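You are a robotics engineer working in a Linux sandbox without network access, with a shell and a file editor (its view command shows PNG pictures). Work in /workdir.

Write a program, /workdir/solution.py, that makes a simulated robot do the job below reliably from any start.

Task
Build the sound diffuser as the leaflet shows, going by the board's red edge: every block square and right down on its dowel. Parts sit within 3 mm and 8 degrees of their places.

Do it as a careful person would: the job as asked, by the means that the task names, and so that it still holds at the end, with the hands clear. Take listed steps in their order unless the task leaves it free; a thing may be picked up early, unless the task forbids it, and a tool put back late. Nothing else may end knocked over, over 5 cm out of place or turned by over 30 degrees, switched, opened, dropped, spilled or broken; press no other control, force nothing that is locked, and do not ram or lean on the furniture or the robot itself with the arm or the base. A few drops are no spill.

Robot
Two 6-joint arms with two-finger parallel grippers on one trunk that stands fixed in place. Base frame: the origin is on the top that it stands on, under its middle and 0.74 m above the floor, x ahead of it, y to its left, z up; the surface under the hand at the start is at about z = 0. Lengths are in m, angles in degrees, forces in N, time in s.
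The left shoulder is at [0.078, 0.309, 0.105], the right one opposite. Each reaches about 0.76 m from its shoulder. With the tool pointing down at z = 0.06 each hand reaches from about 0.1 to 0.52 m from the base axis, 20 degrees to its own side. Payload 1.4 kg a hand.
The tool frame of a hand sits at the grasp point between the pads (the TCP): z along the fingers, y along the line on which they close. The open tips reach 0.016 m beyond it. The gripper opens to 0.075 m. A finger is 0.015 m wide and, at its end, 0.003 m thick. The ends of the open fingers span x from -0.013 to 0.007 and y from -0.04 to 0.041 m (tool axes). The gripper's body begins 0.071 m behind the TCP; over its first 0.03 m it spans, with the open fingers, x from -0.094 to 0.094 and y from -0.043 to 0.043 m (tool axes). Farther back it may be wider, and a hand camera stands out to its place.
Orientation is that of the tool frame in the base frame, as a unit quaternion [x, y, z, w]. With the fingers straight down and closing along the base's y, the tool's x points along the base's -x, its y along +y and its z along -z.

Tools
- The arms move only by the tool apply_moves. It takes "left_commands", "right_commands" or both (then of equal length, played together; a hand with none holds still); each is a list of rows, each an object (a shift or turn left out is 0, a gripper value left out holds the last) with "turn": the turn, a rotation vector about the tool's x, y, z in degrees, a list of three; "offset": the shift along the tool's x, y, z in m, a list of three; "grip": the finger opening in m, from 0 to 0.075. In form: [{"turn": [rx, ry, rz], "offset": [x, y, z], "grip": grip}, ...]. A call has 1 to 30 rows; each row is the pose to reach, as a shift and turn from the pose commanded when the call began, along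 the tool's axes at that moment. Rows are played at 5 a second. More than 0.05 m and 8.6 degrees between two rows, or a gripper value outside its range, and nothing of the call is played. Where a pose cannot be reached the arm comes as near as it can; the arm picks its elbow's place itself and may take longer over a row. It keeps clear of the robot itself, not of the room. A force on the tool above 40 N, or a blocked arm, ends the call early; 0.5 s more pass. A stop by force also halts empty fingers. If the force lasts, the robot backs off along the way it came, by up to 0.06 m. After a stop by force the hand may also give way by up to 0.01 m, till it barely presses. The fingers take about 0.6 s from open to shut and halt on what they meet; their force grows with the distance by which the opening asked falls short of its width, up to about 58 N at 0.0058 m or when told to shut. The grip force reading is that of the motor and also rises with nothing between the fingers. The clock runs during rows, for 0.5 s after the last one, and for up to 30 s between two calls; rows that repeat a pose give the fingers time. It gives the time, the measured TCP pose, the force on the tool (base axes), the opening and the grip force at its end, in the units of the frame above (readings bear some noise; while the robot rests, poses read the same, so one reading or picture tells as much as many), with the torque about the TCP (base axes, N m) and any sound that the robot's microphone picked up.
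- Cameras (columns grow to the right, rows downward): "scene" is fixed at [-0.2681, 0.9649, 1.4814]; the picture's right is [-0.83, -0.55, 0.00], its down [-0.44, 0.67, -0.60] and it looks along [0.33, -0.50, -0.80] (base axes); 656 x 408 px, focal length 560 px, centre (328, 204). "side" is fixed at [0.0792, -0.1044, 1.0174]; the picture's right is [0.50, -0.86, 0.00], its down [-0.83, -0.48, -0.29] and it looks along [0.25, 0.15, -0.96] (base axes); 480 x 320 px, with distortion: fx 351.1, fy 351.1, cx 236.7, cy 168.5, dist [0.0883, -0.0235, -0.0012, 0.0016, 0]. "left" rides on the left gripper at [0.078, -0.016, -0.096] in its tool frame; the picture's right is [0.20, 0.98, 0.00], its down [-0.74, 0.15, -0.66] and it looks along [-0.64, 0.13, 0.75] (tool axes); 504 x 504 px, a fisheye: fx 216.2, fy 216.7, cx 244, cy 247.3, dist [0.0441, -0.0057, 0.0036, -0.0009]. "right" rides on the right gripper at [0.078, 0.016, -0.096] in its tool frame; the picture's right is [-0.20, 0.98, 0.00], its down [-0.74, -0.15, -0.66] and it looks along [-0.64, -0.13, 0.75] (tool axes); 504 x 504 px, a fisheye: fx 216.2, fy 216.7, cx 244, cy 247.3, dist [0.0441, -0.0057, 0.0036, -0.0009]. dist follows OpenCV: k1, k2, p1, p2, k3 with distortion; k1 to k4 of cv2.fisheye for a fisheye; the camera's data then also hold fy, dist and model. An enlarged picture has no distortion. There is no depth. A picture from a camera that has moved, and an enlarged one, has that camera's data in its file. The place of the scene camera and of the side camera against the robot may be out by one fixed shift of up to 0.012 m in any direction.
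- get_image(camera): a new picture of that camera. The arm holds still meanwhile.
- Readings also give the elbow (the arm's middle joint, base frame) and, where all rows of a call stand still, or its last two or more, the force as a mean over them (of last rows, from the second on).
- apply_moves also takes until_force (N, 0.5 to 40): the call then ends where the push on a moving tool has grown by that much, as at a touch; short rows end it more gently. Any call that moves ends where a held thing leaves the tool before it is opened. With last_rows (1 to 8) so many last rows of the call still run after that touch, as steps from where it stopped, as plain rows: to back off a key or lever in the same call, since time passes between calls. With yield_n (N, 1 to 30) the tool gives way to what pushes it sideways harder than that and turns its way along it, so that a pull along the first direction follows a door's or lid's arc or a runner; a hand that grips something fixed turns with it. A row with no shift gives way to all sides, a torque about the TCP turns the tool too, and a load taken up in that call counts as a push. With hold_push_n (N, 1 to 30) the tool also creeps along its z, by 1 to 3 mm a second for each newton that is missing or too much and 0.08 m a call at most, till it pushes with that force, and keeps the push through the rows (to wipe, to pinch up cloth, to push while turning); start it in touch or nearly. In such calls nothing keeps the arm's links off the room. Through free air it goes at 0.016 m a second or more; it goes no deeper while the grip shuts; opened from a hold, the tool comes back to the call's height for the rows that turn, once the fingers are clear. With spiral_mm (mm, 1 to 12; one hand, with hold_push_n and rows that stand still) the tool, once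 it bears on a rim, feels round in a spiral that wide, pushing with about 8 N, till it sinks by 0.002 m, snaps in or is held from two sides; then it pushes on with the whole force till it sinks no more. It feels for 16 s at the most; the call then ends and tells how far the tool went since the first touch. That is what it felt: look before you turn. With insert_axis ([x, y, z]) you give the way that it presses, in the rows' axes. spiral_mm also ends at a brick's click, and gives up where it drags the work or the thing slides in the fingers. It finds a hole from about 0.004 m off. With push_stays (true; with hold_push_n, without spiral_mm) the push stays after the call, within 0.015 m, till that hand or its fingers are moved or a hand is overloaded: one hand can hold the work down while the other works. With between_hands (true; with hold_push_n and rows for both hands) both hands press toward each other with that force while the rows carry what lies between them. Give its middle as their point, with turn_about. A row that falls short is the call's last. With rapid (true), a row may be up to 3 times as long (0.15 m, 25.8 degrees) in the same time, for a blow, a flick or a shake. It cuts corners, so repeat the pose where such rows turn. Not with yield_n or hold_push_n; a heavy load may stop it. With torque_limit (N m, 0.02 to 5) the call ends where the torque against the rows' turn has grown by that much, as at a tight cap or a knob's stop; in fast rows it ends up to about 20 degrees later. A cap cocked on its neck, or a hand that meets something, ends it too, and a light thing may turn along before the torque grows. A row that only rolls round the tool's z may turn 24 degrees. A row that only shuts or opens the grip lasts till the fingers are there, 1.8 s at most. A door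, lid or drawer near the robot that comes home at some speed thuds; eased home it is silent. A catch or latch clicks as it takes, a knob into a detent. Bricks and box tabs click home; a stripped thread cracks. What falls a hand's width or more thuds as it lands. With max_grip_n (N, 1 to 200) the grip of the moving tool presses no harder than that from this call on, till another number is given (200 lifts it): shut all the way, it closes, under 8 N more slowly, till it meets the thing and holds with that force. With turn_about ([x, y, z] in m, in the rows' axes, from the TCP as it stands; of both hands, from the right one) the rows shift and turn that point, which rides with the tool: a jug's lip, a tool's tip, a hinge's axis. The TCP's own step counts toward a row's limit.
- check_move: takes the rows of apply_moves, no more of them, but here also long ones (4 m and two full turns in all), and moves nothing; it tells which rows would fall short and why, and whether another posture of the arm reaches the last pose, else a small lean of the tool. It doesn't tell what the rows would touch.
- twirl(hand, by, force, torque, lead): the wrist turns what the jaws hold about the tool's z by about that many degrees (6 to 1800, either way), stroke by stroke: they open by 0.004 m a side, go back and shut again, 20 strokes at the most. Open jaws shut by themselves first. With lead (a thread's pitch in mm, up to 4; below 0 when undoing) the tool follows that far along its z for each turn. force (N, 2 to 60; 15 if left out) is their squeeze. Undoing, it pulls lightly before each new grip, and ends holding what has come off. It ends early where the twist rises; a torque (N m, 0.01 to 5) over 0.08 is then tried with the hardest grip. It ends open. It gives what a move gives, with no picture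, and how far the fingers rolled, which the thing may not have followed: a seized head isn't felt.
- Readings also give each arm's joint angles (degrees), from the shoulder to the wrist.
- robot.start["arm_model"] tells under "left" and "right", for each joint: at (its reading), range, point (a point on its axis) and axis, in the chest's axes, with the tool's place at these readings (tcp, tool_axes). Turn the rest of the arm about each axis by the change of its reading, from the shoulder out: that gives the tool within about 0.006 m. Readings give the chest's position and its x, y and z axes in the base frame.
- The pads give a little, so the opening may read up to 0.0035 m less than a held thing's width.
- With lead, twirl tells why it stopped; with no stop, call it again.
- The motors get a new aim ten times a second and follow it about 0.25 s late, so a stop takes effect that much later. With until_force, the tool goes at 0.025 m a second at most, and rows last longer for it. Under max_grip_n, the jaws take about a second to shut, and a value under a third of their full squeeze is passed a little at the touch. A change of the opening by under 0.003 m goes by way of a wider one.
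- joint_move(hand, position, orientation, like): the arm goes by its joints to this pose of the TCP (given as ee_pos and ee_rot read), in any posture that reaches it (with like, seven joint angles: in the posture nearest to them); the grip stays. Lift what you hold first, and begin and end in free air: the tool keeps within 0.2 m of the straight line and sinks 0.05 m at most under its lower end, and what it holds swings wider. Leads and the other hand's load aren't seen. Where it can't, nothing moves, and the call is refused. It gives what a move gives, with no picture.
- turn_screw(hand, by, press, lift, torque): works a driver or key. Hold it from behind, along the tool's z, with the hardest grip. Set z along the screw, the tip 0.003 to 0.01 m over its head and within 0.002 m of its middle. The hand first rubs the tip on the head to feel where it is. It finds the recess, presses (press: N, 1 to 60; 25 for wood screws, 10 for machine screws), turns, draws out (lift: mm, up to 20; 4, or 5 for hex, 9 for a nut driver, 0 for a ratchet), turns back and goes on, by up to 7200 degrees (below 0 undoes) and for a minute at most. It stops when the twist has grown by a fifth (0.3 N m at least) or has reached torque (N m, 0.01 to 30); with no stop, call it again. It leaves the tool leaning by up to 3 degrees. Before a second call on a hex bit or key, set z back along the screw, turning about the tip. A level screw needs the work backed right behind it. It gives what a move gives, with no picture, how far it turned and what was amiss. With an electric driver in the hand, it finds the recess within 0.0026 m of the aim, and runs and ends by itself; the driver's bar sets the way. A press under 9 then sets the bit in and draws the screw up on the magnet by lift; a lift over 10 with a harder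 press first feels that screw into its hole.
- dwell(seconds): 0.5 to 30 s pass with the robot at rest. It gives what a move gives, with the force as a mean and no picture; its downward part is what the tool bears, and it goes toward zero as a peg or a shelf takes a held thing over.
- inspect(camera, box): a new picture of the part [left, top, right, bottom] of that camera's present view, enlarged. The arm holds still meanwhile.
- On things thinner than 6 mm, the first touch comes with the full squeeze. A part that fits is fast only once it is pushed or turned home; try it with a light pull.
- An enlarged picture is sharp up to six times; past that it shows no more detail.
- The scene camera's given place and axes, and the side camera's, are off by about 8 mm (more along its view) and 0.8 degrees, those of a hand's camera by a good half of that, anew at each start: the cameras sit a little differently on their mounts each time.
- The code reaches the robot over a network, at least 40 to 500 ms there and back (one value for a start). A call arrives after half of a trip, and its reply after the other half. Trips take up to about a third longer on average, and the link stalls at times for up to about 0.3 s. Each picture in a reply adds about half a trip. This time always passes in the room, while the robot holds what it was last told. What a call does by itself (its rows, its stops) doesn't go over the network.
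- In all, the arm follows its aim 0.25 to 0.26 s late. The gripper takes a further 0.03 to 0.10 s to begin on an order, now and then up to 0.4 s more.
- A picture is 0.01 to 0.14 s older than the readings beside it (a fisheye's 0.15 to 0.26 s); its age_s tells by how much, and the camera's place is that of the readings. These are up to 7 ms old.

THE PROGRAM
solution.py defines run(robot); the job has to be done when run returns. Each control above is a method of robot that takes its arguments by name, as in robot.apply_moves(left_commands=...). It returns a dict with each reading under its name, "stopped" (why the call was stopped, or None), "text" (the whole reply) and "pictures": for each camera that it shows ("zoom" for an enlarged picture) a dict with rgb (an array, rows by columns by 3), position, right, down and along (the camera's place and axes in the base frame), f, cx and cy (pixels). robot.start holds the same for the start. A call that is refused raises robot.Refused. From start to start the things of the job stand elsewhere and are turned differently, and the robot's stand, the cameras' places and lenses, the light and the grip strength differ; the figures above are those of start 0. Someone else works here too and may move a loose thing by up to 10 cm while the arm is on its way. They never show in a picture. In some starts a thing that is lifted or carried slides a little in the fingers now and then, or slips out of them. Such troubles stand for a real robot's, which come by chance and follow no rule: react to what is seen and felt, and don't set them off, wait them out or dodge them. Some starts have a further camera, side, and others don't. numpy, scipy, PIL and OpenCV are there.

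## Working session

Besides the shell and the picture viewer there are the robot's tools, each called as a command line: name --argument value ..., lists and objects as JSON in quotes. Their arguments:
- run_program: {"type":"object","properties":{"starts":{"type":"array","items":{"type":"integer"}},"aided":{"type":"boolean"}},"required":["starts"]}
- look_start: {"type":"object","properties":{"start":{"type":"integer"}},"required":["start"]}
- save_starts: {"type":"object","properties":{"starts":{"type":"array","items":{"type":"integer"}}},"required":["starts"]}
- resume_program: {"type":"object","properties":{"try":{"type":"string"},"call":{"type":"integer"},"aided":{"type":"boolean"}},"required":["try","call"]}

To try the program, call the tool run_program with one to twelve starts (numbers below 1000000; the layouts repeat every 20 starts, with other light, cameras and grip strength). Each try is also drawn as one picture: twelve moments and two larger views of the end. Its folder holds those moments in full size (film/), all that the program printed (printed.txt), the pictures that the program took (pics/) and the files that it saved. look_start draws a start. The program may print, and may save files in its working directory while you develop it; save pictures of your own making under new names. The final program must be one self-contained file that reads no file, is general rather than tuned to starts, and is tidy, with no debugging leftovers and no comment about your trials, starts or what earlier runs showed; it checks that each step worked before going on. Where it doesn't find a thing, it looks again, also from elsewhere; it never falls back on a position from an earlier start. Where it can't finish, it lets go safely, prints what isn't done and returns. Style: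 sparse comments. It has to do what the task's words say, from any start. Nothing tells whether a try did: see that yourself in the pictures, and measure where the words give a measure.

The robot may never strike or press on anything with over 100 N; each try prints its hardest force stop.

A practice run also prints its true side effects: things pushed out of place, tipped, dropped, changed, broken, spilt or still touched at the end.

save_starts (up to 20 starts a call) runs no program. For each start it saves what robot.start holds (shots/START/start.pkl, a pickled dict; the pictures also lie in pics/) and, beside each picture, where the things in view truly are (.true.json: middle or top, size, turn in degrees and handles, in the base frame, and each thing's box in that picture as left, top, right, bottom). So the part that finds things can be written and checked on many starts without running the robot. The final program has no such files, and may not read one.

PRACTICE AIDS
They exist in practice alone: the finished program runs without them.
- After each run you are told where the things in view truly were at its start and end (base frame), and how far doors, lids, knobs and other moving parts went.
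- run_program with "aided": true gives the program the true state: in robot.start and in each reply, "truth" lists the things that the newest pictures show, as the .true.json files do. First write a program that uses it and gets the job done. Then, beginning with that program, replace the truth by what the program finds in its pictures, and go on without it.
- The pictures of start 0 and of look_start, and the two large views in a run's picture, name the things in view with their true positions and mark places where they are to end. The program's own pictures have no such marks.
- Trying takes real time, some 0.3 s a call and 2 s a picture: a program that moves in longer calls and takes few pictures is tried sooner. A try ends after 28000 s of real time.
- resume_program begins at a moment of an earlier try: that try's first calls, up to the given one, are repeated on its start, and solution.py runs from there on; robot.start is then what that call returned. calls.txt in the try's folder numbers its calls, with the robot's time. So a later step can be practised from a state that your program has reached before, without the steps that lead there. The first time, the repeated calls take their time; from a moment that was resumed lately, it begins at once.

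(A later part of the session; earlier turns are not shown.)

```bash
cd /workdir && ls && ls dev src && wc -l src/*.py && cat src/1_geom.py src/2_vision.py
```

```text
dev
mont.py
pics
runs
sheet.py
shots
solution.py
src
start0
v
dev:
__pycache__
a1.py
a2.py
a3.py
a4.py
a5.py
b1.py
b2.py
b3.py
build.py
c1.py
c2.py
chk.py
collect.py
d1.py
d2.py
d3.py
e1.py
ed.py
ev.py
f1.py
f2.py
f3.py
f4.py
final.py
harness.py
hooks.py
kin.py
map.py
mk.sh
notes.py
p2.py
p3.py
p4.py
plansim.py
rec.py
replay.py
sol.py
st.py
tm.py
tr.py
trk0.py

src:
1_geom.py
2_vision.py
3_arm.py
4_scene.py
5_job.py
  247 src/1_geom.py
  532 src/2_vision.py
  302 src/3_arm.py
  332 src/4_scene.py
  485 src/5_job.py
 1898 total
"""Builds the sound diffuser: reads the leaflet's plan and sets each block on its dowel, shortest first."""
import functools
import itertools
from collections import namedtuple

import cv2
import numpy as np
from scipy.ndimage import uniform_filter
from scipy.optimize import least_squares
from scipy.spatial import cKDTree
from scipy.spatial.transform import Rotation

DEG = np.pi / 180
SHORT, MEDIUM, LONG, TALL, RED = range(5)
WOOD = TALL
NAMES = ("short", "medium", "long", "tall")
HEIGHTS = (0.030, 0.055, 0.080, 0.105)
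SIDE = 0.038
CHAMFER = 0.0003
PITCH = 0.041
BOARD_HALF = np.array([0.14, 0.085])
BOARD_TOP = 0.021
STRIP = 0.015
PLAN_CELL = 0.02
DOWEL = 0.014
DOWEL_RADIUS = 0.004
CELLS = {(i, j): np.array([(i - 2.5) * PITCH, (j - 1) * PITCH + 0.0062, BOARD_TOP])
         for i in range(6) for j in range(3)}

SHOULDERS = {"left": np.array([0.06, 0.3, 0.105]), "right": np.array([0.06, -0.3, 0.105])}
LINKS = (0.02, 0.264, 0.25224, 0.074)
ELBOW_BEND = 13.761 * DEG
WRIST_TO_TCP = np.array([0.044, 0.0, 0.1663])
JOINT_LOW = np.array([-140, -60, 30, -88, -88, -118]) * DEG
JOINT_HIGH = np.array([140, 118, 165, 88, 88, 118]) * DEG


# ---------------------------------------------------------------- geometry

def rot_x(a):
    c, s = np.cos(a), np.sin(a)
    return np.array([[1, 0, 0], [0, c, -s], [0, s, c]])


def rot_y(a):
    c, s = np.cos(a), np.sin(a)
    return np.array([[c, 0, s], [0, 1, 0], [-s, 0, c]])


def rot_z(a):
    c, s = np.cos(a), np.sin(a)
    return np.array([[c, -s, 0], [s, c, 0], [0, 0, 1]])


def pose(R=None, p=(0, 0, 0)):
    T = np.eye(4)
    T[:3, 3] = p
    if R is not None:
        T[:3, :3] = R
    return T


def poses(turns, places):
    """Every turn at every place."""
    T = np.tile(np.eye(4), (len(turns), len(places), 1, 1))
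    T[..., :3, :3], T[..., :3, 3] = np.array(turns)[:, None], places
    return T.reshape(-1, 4, 4)


def inv(T):
    return pose(T[:3, :3].T, -T[:3, :3].T @ T[:3, 3])


def apply(T, points):
    return np.asarray(points) @ T[:3, :3].T + T[:3, 3]


def from_twist(v):
    return pose(cv2.Rodrigues(np.array(v[3:], float))[0], v[:3])


def to_twist(T):
    return np.r_[T[:3, 3], Rotation.from_matrix(T[:3, :3]).as_rotvec()]


def blend(A, B, t):
    return A @ from_twist(to_twist(inv(A) @ B) * t)


def raised(T, dz):
    return pose(p=(0, 0, dz)) @ T


def yaw_of(T):
    return np.arctan2(T[1, 0], T[0, 0])


def levelled(T, z=0.0):
    return pose(rot_z(yaw_of(T)), (T[0, 3], T[1, 3], z))


def wrap(a, period=2 * np.pi):
    return (a + period / 2) % period - period / 2


def norm(v):
    return np.linalg.norm(v, axis=-1)


def unit(v):
    return v / (norm(v)[..., None] + 1e-12)


def spread(mm, deg):
    """Covariance of a twist from its standard deviations."""
    return np.diag(np.r_[np.full(3, 1e-3) * mm, np.full(3, DEG) * deg] ** 2)


def carry_spread(T, cov):
    """Covariance of a twist about frame T, given in the frame that T stands in."""
    R, p = T[:3, :3], T[:3, 3]
    A = np.block([[R, np.cross(p, R.T).T], [np.zeros((3, 3)), R]])
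    return A @ cov @ A.T


def tool_pose(p, heading, tilt):
    """Fingers down, leaning by tilt toward heading, closing across the heading."""
    return pose(rot_z(heading) @ rot_y(np.pi - tilt), p)


def heading_of(T):
    return np.arctan2(-T[0, 1], T[1, 1])


def tilt_of(T):
    return np.arctan2(-T[2, 0], -T[2, 2])


def forward(hand, q):
    a, b = q[1] + q[2] - ELBOW_BEND, q[1] + q[2] + q[3]
    r = LINKS[0] + LINKS[1] * np.sin(q[1]) + LINKS[2] * np.sin(a) + LINKS[3] * np.sin(b)
    z = LINKS[1] * np.cos(q[1]) + LINKS[2] * np.cos(a) + LINKS[3] * np.cos(b)
    R = rot_z(q[0]) @ rot_y(b) @ rot_x(q[4]) @ rot_z(q[5])
    return pose(R, SHOULDERS[hand] + [r * np.cos(q[0]), r * np.sin(q[0]), z] + R @ WRIST_TO_TCP)


def inverse(hand, T):
    """Joint angles for a tool pose; beyond reach the elbow comes out past its limit."""
    R = T[:3, :3]
    w = T[:3, 3] - R @ WRIST_TO_TCP - SHOULDERS[hand]
    q0 = np.arctan2(w[1], w[0])
    M = rot_z(-q0) @ R
    pitch = np.arctan2(M[0, 2], M[2, 2]) % (2 * np.pi)
    r = np.hypot(w[0], w[1]) - LINKS[0] - LINKS[3] * np.sin(pitch)
    z = w[2] - LINKS[3] * np.cos(pitch)
    k = (r * r + z * z - LINKS[1] ** 2 - LINKS[2] ** 2) / (2 * LINKS[1] * LINKS[2])
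    bend = np.arccos(max(k, -1)) if k < 0.96 else -k
    q1 = np.arctan2(r, z) - np.arctan2(LINKS[2] * np.sin(bend), LINKS[1] + LINKS[2] * k)
    q2 = bend + ELBOW_BEND
    return np.array([q0, q1, q2, pitch - q1 - q2, np.arcsin(np.clip(-M[1, 2], -1, 1)), np.arctan2(M[1, 0], M[1, 1])])


def link_points(hand, q):
    upper, lower = (rot_z(q[0]) @ rot_y(a)[:, 2] for a in (q[1], q[1] + q[2] - ELBOW_BEND))
    shoulder = SHOULDERS[hand] + LINKS[0] * rot_z(q[0])[:, 0]
    points = [shoulder + d * upper for d in (0.15, 0.2, LINKS[1])]
    return points + [points[-1] + d * lower for d in (0.08, 0.16, LINKS[2])]


def joint_margin(q):
    return min((q - JOINT_LOW).min(), (JOINT_HIGH - q).min())


class Box:
    def __init__(self, T, half):
        self.T, self.half = T, np.asarray(half, float)

    @property
    def middle(self):
        return self.T[:3, 3]

    def distance(self, points):
        d = np.abs(apply(inv(self.T), points)) - self.half
        return norm(np.maximum(d, 0)) + np.minimum(d.max(-1), 0)

    def entry(self, eye, rays, grow):
        """At what multiple of each ray the box is met; infinite where it is missed."""
        o, d = apply(inv(self.T), eye), rays @ self.T[:3, :3]
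        d[np.abs(d) < 1e-9] = 1e-9
        a, b = (-self.half - grow - o) / d, (self.half + grow - o) / d
        near, far = np.minimum(a, b).max(-1), np.maximum(a, b).min(-1)
        return np.where((near < far) & (far > 0), near, np.inf)

    def lattice(self, counts=(2, 2, 2)):
        """Points through the box; by default its corners."""
        return apply(self.T, np.array(list(itertools.product(*(np.linspace(-1, 1, n) for n in counts)))) * self.half)

    def top(self):
        return self.middle[2] + np.abs(self.T[2, :3]) @ self.half

    def bottom(self):
        return self.middle[2] - np.abs(self.T[2, :3]) @ self.half


class Post:
    def __init__(self, place, radius, height):
        self.place, self.radius, self.height = place[:2], radius, height

    def distance(self, points):
        d = np.stack([norm(points[..., :2] - self.place) - self.radius, points[..., 2] - self.height], -1)
        return norm(np.maximum(d, 0)) + np.minimum(d.max(-1), 0)


class Cloud:
    def __init__(self, points):
        self.tree = cKDTree(points)

    def distance(self, points):
        return np.minimum(self.tree.query(points, distance_upper_bound=0.07)[0], 1.0)


def block_half(kind):
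    return np.array([SIDE, SIDE, HEIGHTS[kind]]) / 2


class Block(Box):
    """Its frame is at its middle, with the hole at the -z end."""

    def __init__(self, kind, T):
        super().__init__(T, block_half(kind))
        self.kind = kind
        self.cell = self.on_board = None
        self.doubt = None

    def upright(self):
        return self.T[2, 2] > 0.8

    def resting_frame(self):
        """The quarter turns of its frame that bring its z nearest to the vertical."""
        turns = [rot_x(a * DEG) for a in (0, 90, 180, 270)] + [rot_y(a * DEG) for a in (90, 270)]
        return max(turns, key=lambda S: self.T[2, :3] @ S[:, 2]).round()

    def gap(self, others):
        skin = self.lattice((5, 5, 7))
        return min((other.distance(skin).min() for other in others), default=1.0)


# ---------------------------------------------------------------- pictures

def ramp(x, zero, one):
    return np.clip((x - zero) / (one - zero), 0, 1)


def sample(image, uv):
    flat = np.nan_to_num(uv).reshape(-1, 2).astype(np.float32)
    count = len(flat)
    padded = np.zeros((count // 1024 + 1, 1024, 2), np.float32)
    padded.reshape(-1, 2)[:count] = flat
    out = cv2.remap(image, padded, None, cv2.INTER_LINEAR, borderMode=cv2.BORDER_CONSTANT)
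    return out.reshape(-1, *image.shape[2:])[:count].reshape(*uv.shape[:-1], *image.shape[2:])


class View:
    """A picture with its lens, its pose T, and the mask of pixels that show the room."""

    def __init__(self, picture, balance=(1, 1, 1)):
        self.rgb = picture["rgb"].astype(np.float32)
        self.size = np.array(self.rgb.shape[1::-1])
        self.focal = np.array([picture["f"], picture.get("fy", picture["f"])])
        self.centre = np.array([picture["cx"], picture["cy"]]) - 0.5
        self.lens = picture.get("model")
        self.dist = [float(k) for k in picture.get("dist", ())]
        u, _, vt = np.linalg.svd(np.c_[picture["right"], picture["down"], picture["along"]])
        self.T = self.read_T = pose(u @ vt, picture["position"])
        self.free = np.zeros(self.rgb.shape[:2], np.float32)
        self.free[2:-2, 2:-2] = 1
        if self.lens == "fisheye":
            rows, cols = np.indices(self.free.shape)
            self.free[np.hypot(cols - self.centre[0], rows - self.centre[1]) > 0.49 * self.size[0]] = 0
        self.set_balance(balance)
        self._ridges = None

    def set_balance(self, balance):
        """Makes a map, 0 to 1, for each paint: black, orange, green, bare wood and red."""
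        self.smooth = cv2.GaussianBlur(self.rgb, (0, 0), 1.0) * np.float32(balance) + 4
        r, g, b = np.moveaxis(np.log(self.smooth), 2, 0)
        warm, yellow = r - g, g - b
        level = self.smooth.max(2) / np.percentile(self.smooth.max(2)[self.free > 0], 75)
        # Hue tells little in the dark, and black paint looks grey where it glares.
        lit = 1 / (1 + 22 / self.smooth[..., 1])
        grey = ramp(lit * np.abs(warm - 0.04), 0.22, 0.12) * ramp(lit * np.abs(yellow - 0.05), 0.28, 0.17)
        self.paint = [
            grey * np.maximum(ramp(level, 0.85, 0.5), 0.3),
            ramp(warm, 0.36, 0.48) * ramp(yellow - 0.3 * warm, 0.0, 0.15),
            ramp(-warm, 0.08, 0.2) * ramp(yellow - warm, 0.3, 0.5) * ramp(yellow, 0.03, 0.15),
            ramp(warm, 0.0, 0.08) * ramp(warm, 0.5, 0.38) * ramp(yellow - 0.6 * warm, 0.11, 0.2),
            ramp(warm, 0.45, 0.65) * ramp(yellow - 0.3 * warm, 0.15, 0.0)]

    @property
    def eye(self):
        return self.T[:3, 3]

    def to_pixels(self, X):
        x, y, z, k = X[..., 0], X[..., 1], X[..., 2], self.dist
        if self.lens == "fisheye":
            r = np.sqrt(x * x + y * y) + 1e-9
            t = np.minimum(np.arctan2(r, z), 1.55)
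            s = t * t
            gain = t * (1 + s * (k[0] + s * (k[1] + s * (k[2] + s * k[3])))) / r
        else:
            gain = 1 / np.maximum(z, 1e-4)
            if k:
                s = np.minimum((x * x + y * y) * gain * gain, 2)
                gain = gain * (1 + s * (k[0] + s * k[1]))
        return np.stack([x * gain * float(self.focal[0]) + float(self.centre[0]),
                         y * gain * float(self.focal[1]) + float(self.centre[1])], -1)

    def project(self, points):
        return self.to_pixels(apply(inv(self.T), points))

    def rays(self, uv):
        """Directions in the room of a fisheye's pixels."""
        d = (np.asarray(uv) - self.centre) / self.focal
        angles = np.linspace(0, 1.55, 60)
        radii = (self.to_pixels(np.c_[np.sin(angles), 0 * angles, np.cos(angles)]) - self.centre)[:, 0] / self.focal[0]
        angle = np.interp(norm(d), radii, angles)[..., None]
        return np.concatenate([np.sin(angle) * unit(d), np.cos(angle)], -1) @ self.T[:3, :3].T

    def depth(self, obstacles):
        """How far each pixel sees before it meets the hand or an obstacle."""
        depth = self.free * 10
        for box in obstacles:
            inside = cv2.fillConvexPoly(np.zeros(depth.shape, np.uint8), self.outline(box.lattice()), 1)
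            rows, cols = np.nonzero(cv2.dilate(inside, np.ones((7, 7))))
            reach = box.entry(self.eye, self.rays(np.c_[cols, rows]), 0.001)
            depth[rows, cols] = np.minimum(depth[rows, cols], reach)
        return depth

    def shows(self, points, obstacles=(), grow=0.001):
        seen = sample(self.free, self.project(points)) > 0.9
        for box in obstacles:
            seen &= box.entry(self.eye, points - self.eye, grow) > 1
        return seen

    def outline(self, points):
        """Picture outline of the convex body with these corners."""
        steps = np.linspace(0, 1, 7)[:, None, None, None]
        dense = (points[:, None] * steps + points[None] * (1 - steps)).reshape(-1, 3)
        return cv2.convexHull(np.clip(self.project(dense), -5000, 5000).round().astype(np.int32))

    def slope(self):
        image = np.sqrt(self.smooth + 12)
        return np.sqrt(sum((cv2.Sobel(image, cv2.CV_32F, 1 - d, d, scale=1 / 8) ** 2).sum(2) for d in (0, 1)))

    def ridges(self):
        """Edge strength, 0 to 1, for eight directions of an edge."""
        if self._ridges is None:
            image = np.sqrt(self.smooth + 12)
            gx, gy = (cv2.Sobel(image, cv2.CV_32F, 1 - d, d, scale=1 / 8) for d in (0, 1))
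            xx, xy, yy = (cv2.GaussianBlur(m.sum(2), (0, 0), 0.7) for m in (gx * gx, gx * gy, gy * gy))
            around = cv2.dilate(np.sqrt(xx + yy), np.ones((5, 5)))
            maps = []
            for a in np.arange(8) * np.pi / 8:
                c, s = float(np.cos(a)), float(np.sin(a))
                across = np.sqrt(np.abs(xx * s * s - 2 * xy * s * c + yy * c * c))
                along = np.sqrt(np.abs(xx * c * c + 2 * xy * s * c + yy * s * s))
                maps.append(np.clip(1.25 * (across - along) / (around + 0.07), 0, 1))
            self._ridges = np.array(maps, np.float16)
        return self._ridges

    def edges_near(self, uv, normal, paint, reach):
        """The three likeliest edges across each point, with the given paint behind them: offsets and weights."""
        steps = np.arange(-reach - 3, reach + 3.1, 0.5)
        line = uv[:, None] + normal[:, None] * steps[:, None]
        tangent = (normal[:, ::-1] * [1, -1])[:, None]
        profile = sum(sample(self.rgb, line + t * tangent) for t in (-1.8, -0.6, 0.6, 1.8)) / 4
        jump = norm(profile[:, 4:] + profile[:, 3:-1] - profile[:, 1:-3] - profile[:, :-4])[:, 3:-3] / 2
        before, here, after = jump[:, :-2], jump[:, 1:-1], jump[:, 2:]
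        offset = steps[6:-6] + 0.5 * np.clip((before - after) / (2 * (before - 2 * here + after) - 1e-6), -1, 1)
        behind = np.ones(here.shape)
        for p in set(paint) - {-1}:
            behind[paint == p] = sample(self.paint[p], line[paint == p, 1:-11])
< truncated lines 450-573 >
...re.max()), pose(rot_z(yaw), plane.reshape(-1, 3)[score.argmax()] * [1, 1, 0]))
    return best


def fit_bare_board(view, T, cov, reaches):
    return Fit([view], lambda v, P: unhidden(v, board_marks(v, P, CELLS), ()), T, cov, reaches)


def moved_poses(view, T, marks, count=6):
    """The shifts and turns on the table of a model at T that best fit the paint beside its marks."""
    marks = marks[marks[:, 9] >= 0]
    marks = marks[::len(marks) // 120 + 1]
    tried = poses([rot_z(a * DEG) @ T[:3, :3] for a in range(-33, 34, 3)],
                  T[:3, 3] + grid((-0.12, -0.12), (0.121, 0.121), 0.005, 0).reshape(-1, 3))
    seen = (inv(view.T) @ tried).astype(np.float32)
    score = np.zeros(len(tried))
    for paint, (step, weight) in itertools.product(set(marks[:, 9]), ((0.005, 1.0), (-0.005, -0.6))):
        own = marks[marks[:, 9] == paint]
        points = apply(inv(T), own[:, :3] + step * own[:, 6:9]).astype(np.float32)
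        uv = view.to_pixels(points @ seen[:, :3, :3].transpose(0, 2, 1) + seen[:, None, :3, 3])
        score += weight * sample((view.paint[int(paint)] - 0.4) * view.free, uv).sum(1) / np.sqrt(len(own))
    return tried[np.argsort(-score)[:count]]


def pose_evidence(view, depth, kind, tried):
    """For a block at each pose: sums of edge match, edge weight, paint match and paint weight."""
    half, axes = block_half(kind), np.eye(3)
    seen = (inv(view.T) @ tried).astype(np.float32)
    turns, middles = seen[:, :3, :3], seen[:, :3, 3]
    eye = -np.einsum("nij,ni->nj", turns, middles)
    ridges, total = view.ridges(), np.zeros((4, len(tried)))

    def pixels(chosen, points):
        X = np.tensordot(turns[chosen], np.float32(points), (2, 1)).transpose(0, 2, 1) + middles[chosen, None]
        uv = view.to_pixels(X)
        cols, rows = np.moveaxis(np.clip(uv + 0.5, 0, view.size - 1).astype(np.int32), 2, 0)
        return uv, rows, cols, norm(X) < depth[rows, cols]

    along = np.array([-0.75, -0.25, 0.25, 0.75])[:, None]
    for (i, j, k), si, sj in itertools.product(((0, 1, 2), (0, 2, 1), (1, 2, 0)), (-1, 1), (-1, 1)):
        chosen = (si * eye[:, i] > half[i]) | (sj * eye[:, j] > half[j])
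        middle = si * half[i] * axes[i] + sj * half[j] * axes[j]
        uv, rows, cols, shown = pixels(chosen, middle + along * half[k] * axes[k])
        run = uv[:, -1] - uv[:, 0]
        way = np.round(np.arctan2(run[:, 1], run[:, 0]) * 8 / np.pi).astype(int) % 8
        weight = shown * (np.minimum(norm(run) / 20, 1) * np.where(tried[chosen, 2, :3] @ middle < -0.01, 0.5, 1))[:, None]
        total[:2, chosen] += (ridges[way[:, None], rows, cols] * weight).sum(1), weight.sum(1)
    for (i, j, k), s in itertools.product(((0, 1, 2), (1, 2, 0), (2, 0, 1)), (-1, 1)):
        facing = (s * eye[:, i] - half[i]) / norm(eye)
        chosen = facing > 0.15
        spots = ((0, 0), (-0.7, -0.7), (-0.7, 0.7), (0.7, -0.7), (0.7, 0.7))
        _, rows, cols, shown = pixels(chosen, [half * (s * axes[i] + a * axes[j] + b * axes[k]) for a, b in spots])
        weight = shown * (facing[chosen] / norm(eye[chosen]))[:, None]
        total[2:, chosen] += (view.paint[kind][rows, cols] * weight).sum(1), weight.sum(1)
    return total


class Judge:
    """Scores poses of a block, 0 to 1, by the edges and the paint in some views."""

    def __init__(self, views, obstacles):
        self.obstacles = obstacles
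        self.depths = {view: view.depth(obstacles) for view in views}
        self.views = views

    def scores(self, kind, tried):
        edge, edge_weight, paint, paint_weight = sum(pose_evidence(v, self.depths[v], kind, tried) for v in self.views)
        return edge / (edge_weight + 3) * np.sqrt(paint / (paint_weight + 1))

    def best(self, kind, tried):
        scores = self.scores(kind, tried)
        return float(scores.max()), tried[scores.argmax()]

    def fit(self, kind, T, cov, reaches=(3, 2)):
        return fit_block(self.views, kind, T, cov, self.obstacles, reaches)

    def standing(self, kind, middle, radius):
        """The best upright block within the radius of a point: (score, fit)."""
        places = middle + grid((-radius, -radius), (radius + 1e-4, radius + 1e-4), 0.003, 0).reshape(-1, 3)
        _, T = self.best(kind, poses([rot_z(a * DEG) for a in range(0, 90, 9)], places))
        turns = [T[:3, :3] @ rot_z(a * DEG) for a in (-6, -3, 0, 3, 6)]
        score, T = self.best(kind, poses(turns, Box(T, (0.0024, 0.0024, 0.0036)).lattice((5, 5, 5))))
        return score, self.fit(kind, T, spread(2, (0.4, 0.4, 4)))

    def anyhow(self, kind, point, radius):
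        """The best block, turned any way, within the radius of a point: (score, fit), if there is its paint."""
        step = 0.005
        space = np.array([grid(point - radius, point + radius, step, z) for z in np.arange(0.005, 0.2, step)])
        paint, weight = 0, 0.2
        for view in self.views:
            uv = view.project(space)
            shown = norm(space - view.eye) < sample(self.depths[view], uv)
            paint, weight = paint + shown * sample(view.paint[kind], uv), weight + shown
        fill = uniform_filter(paint / weight * (weight > 2), 5) * (space[..., 2] > 0.012)
        if fill.max() < 0.35:
            return 0.0, None
        rng, count = np.random.default_rng(0), 40000
        chance = np.exp(14 * fill.ravel()) * (fill.ravel() > 0.6 * fill.max())
        tried = poses([np.eye(3)], space.reshape(-1, 3)[rng.choice(fill.size, count, p=chance / chance.sum())])
        angles = rng.uniform(0, 360, (count, 3))
        angles[::2, 1:] = rng.choice((0, 90, 90), (count // 2, 2))
        tried[:, :3, :3] = Rotation.from_euler("ZYZ", angles, degrees=True).as_matrix()
        scores = self.scores(kind, tried)
        for kept, size in zip(np.geomspace(400, 10, 10).astype(int), np.geomspace(1, 0.12, 10)):
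            moves = poses([np.eye(3)], rng.normal(0, 0.003 * size, (30, 3)))
            moves[:, :3, :3] = Rotation.from_rotvec(rng.normal(0, 8 * DEG * size, (30, 3))).as_matrix()
            moves[0] = np.eye(4)
            family = tried[np.argsort(-scores)[:kept], None] @ moves
            scores = self.scores(kind, family.reshape(-1, 4, 4)).reshape(kept, -1)
            scores *= family[..., 2, 3] - np.abs(family[..., 2, :3]) @ block_half(kind) > -0.006
            tried, scores = family[np.arange(kept), scores.argmax(1)], scores.max(1)
        return float(scores.max()), self.fit(kind, tried[scores.argmax()], spread(2, 3))


def fit_block(views, kind, T, cov, obstacles, reaches=(6, 3, 2)):
    def marks(view, P):
        return unhidden(view, box_marks(view, P, block_half(kind), kind), obstacles, 0.002)

    return Fit(views, marks, T, cov, reaches)


def hole_at_top(views, block, obstacles):
    """Above 0 where the block's ends, as far as they are seen, tell that the hole is at its +z end."""
    circle = np.array([rot_z(a)[:, 0] for a in np.arange(16) * np.pi / 8])
    vote = 0.0
    for view, end in itertools.product(views, (-1, 1)):
        middles = grid((-0.003, -0.003), (0.0031, 0.0031), 0.001, end * block.half[2]).reshape(-1, 1, 3)
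        inner, outer = (apply(block.T, middles + circle * radius) for radius in (0.0025, 0.007))
        sight = view.eye - inner.mean((0, 1))
        facing = end * unit(sight) @ block.T[:3, 2]
        if facing > 0.38 and view.shows(outer.reshape(-1, 3), obstacles).all():
            dark, light = (np.log(sample(view.smooth, view.project(ring)).sum(-1)) for ring in (inner, outer))
            step = np.percentile(light - dark, 25, axis=1).max()
            print("    hole", end, round(step, 2), round(facing, 2), round(norm(sight), 2))  # DBG
            vote += end * np.clip(step / (0.05 + 0.38 * facing ** 2) - 1, -1, 2) * facing * 0.15 / norm(sight)
    return vote


def nearest_views(views, point, obstacles, count):
    probes = point + grid((-0.012, -0.012), (0.013, 0.013), 0.012, 0).reshape(-1, 3)
    worth = [view.shows(probes, obstacles).mean() * -unit(point - view.eye)[2] / norm(point - view.eye)
             for view in views]
    return [views[i] for i in np.argsort(worth)[::-1][:count] if worth[i] > 0.4]


def standing_candidates(views, kind, low, high):
    """Places where the paint in the views fits an upright block of this kind, best first."""
    step, fill, weight = 0.005, 0, 1e-3
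    for view in views:
        for share, z in ((1.0, HEIGHTS[kind]), (0.5, HEIGHTS[kind] / 2), (0.5, 0.008)):
            plane = grid(low, high, step, z)
            uv = view.project(plane)
            w = share * sample(view.free, uv) * ramp(norm(plane - view.eye), 0.65, 0.3) ** 2
            fill, weight = fill + w * sample(view.paint[kind], uv), weight + w
    fill = cv2.blur(fill / (weight + 0.05), (7, 7))
    places = []
    while fill.max() > 0.4 and len(places) < 40:
        row, col = np.unravel_index(fill.argmax(), fill.shape)
        places.append(plane[row, col, :2])
        cv2.circle(fill, (int(col), int(row)), 6, 0, -1)
    return places


def clutter(views, blocks, board, low, high):
    """Points on the table where the views show edges, as of a tray's rim, or that they do not show."""
    plane = grid(low, high, 0.003, 0.005)
    edges, weight = 0, 1e-6
    for view in views:
        slope, uv, distance = view.slope(), view.project(plane), norm(plane - view.eye)
        sharp = slope > max(0.22, 3 * np.median(slope[view.free > 0]))
        w = (distance < sample(view.depth(blocks + [board]), uv)) * ramp(distance, 0.6, 0.25) ** 2
        edges, weight = edges + w * sample(cv2.dilate(np.float32(sharp), np.ones((3, 3))), uv), weight + w
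    points = plane[(edges > 0.5 * weight) | (weight < 0.02)]
    between = [Post((a.middle + b.middle) / 2, 0.018, 0.1) for a, b in itertools.combinations(blocks, 2)
               if norm((a.middle - b.middle)[:2]) < 0.115]
    return points[np.min([thing.distance(points) for thing in blocks + between + [board]], 0) > 0.012]


# ---------------------------------------------------------------- the leaflet

def sheet_boxes(view):
    """Picture boxes round the large patches of white paper, largest first."""
    level = view.smooth.min(2) * (view.smooth[..., 0] > 0.95 * view.smooth[..., 2]) * view.free
    white = (level > 0.72 * np.percentile(level, 99)) & (level > 0.7 * view.smooth.max(2))
    white = cv2.morphologyEx(white.astype(np.uint8), cv2.MORPH_CLOSE, np.ones((5, 5)))
    stats = cv2.connectedComponentsWithStats(white)[2][1:]
    return [(x, y, x + w, y + h) for x, y, w, h, area in stats[np.argsort(-stats[:, 4])[:2]] if area > 1500]


def tiles(view, threshold):
    """Even-coloured parallelograms in a picture: their middles and their two sides."""
    even = cv2.morphologyEx((view.slope() < threshold).astype(np.uint8), cv2.MORPH_OPEN, np.ones((3, 3)))
    found = []
    for contour in cv2.findContours(even, cv2.RETR_LIST, cv2.CHAIN_APPROX_NONE)[0]:
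        area = -cv2.contourArea(contour, True)
        hull = cv2.convexHull(contour)
        quad = cv2.approxPolyDP(hull, 0.06 * cv2.arcLength(hull, True), True)[:, 0].astype(float)
        if 40 < area < 8000 and len(quad) == 4 and area > 0.8 * cv2.contourArea(hull):
            m = cv2.moments(hull)
            sides = np.array([quad[1] - quad[0] + quad[2] - quad[3], quad[3] - quad[0] + quad[2] - quad[1]]) / 2
            sides *= np.sqrt(area / max(abs(np.linalg.det(sides)), 1))
            found.append((np.array([m["m10"], m["m01"]]) / m["m00"], sides + 6 * unit(sides)))
    return found


def map_points(H, points):
    return cv2.perspectiveTransform(np.float64(points).reshape(1, -1, 2), H)[0]


def grow_lattice(middles, seed, sides):
    """Homography from (column, row) of a six by three lattice of tiles to the picture."""
    H = np.vstack([np.c_[sides.T, seed], [0, 0, 1]])
    for radius in (1, 2, 3, 5, 6):
        if H is None or abs(np.linalg.det(H)) < 1e-6:
            return None
        place = map_points(np.linalg.inv(H), middles)
        index = place.round()
        on = (np.abs(place - index).max(1) < (0.3 if radius < 3 else 0.17)) & (np.abs(index).max(1) <= radius)
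        if on.sum() < 4 or np.ptp(index[on], axis=0).min() < 1:
            return None
        if on.sum() < 12:
            H = np.vstack([np.linalg.lstsq(np.c_[index[on], np.ones(on.sum())], middles[on], rcond=None)[0].T,
                           [0, 0, 1]])
        else:
            H = cv2.findHomography(index[on], middles[on])[0]
    index = index[on] - index[on].min(0)
    if len(index) < 15 or sorted(index.max(0)) != [2, 5]:
        return None
    return cv2.findHomography(index[:, ::1 if index[:, 0].max() == 5 else -1].copy(), middles[on])[0]


def read_plan(view):
    """The leaflet's view from above: kinds by cell, rows counted from the red edge, and its homography."""
    patch = grid((-0.25, -0.25), (0.26, 0.26), 0.125, 0).reshape(-1, 3)[:, :2]
    margin = grid((0, -1.6), (5, -0.6), 0.05, 0).reshape(-1, 3)[:, :2]
    flip_rows, flip_columns = np.array([[1, 0, 0], [0, -1, 2], [0, 0, 1]]), np.array([[-1, 0, 5], [0, 1, 0], [0, 0, 1]])
    for threshold in (0.2, 0.3, 0.13, 0.4):
        found = tiles(view, threshold)
        middles = np.array([middle for middle, _ in found])
        for seed, sides in found:
            H = grow_lattice(middles, seed, sides)
            if H is None:
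                continue
            red = [sample(view.paint[RED], map_points(G, margin)).mean() for G in (H, H @ flip_rows)]
            if max(red) < 0.05 or min(red) > 0.3 * max(red):
                continue
            H = H @ flip_rows if red[1] > red[0] else H
            o, x, y = map_points(H, [(0, 0), (1, 0), (0, 1)])
            H = H @ flip_columns if np.linalg.det([x - o, y - o]) > 0 else H
            colours = {cell: np.median(sample(view.smooth, map_points(H, patch + cell)), 0) for cell in CELLS}
            brightest = max(colour[0] for colour in colours.values())
            plan = {}
            for cell, (r, g, b) in colours.items():
                plan[cell] = (LONG if g > 1.2 * r else MEDIUM if r > 1.42 * g
                              else TALL if r > 0.6 * brightest else SHORT)
            if len(set(plan.values())) == 4:
                return plan, H
    return None, None




def leaflet_box(view, H):
    """Where the leaflet stands, from the plan on it."""
    cells = np.array(list(CELLS), float)
    K = np.array([[view.focal[0], 0, view.centre[0]], [0, view.focal[1], view.centre[1]], [0, 0, 1]])
    _, turns, shifts, _ = cv2.solvePnPGeneric(np.c_[cells * PLAN_CELL, np.zeros(len(cells))], map_points(H, cells), K,
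                                              None, flags=cv2.SOLVEPNP_IPPE)
    T = min((view.T @ from_twist(np.r_[shift.ravel(), turn.ravel()]) for turn, shift in zip(turns, shifts)),
            key=lambda P: norm(view.project(apply(P, np.c_[cells * PLAN_CELL, np.zeros(len(cells))]))
                               - map_points(H, cells)).mean() + abs(P[2, 0]))
    return Box(T @ pose(p=(-0.079, 0.105, -0.03)), (0.23, 0.17, 0.036))
```

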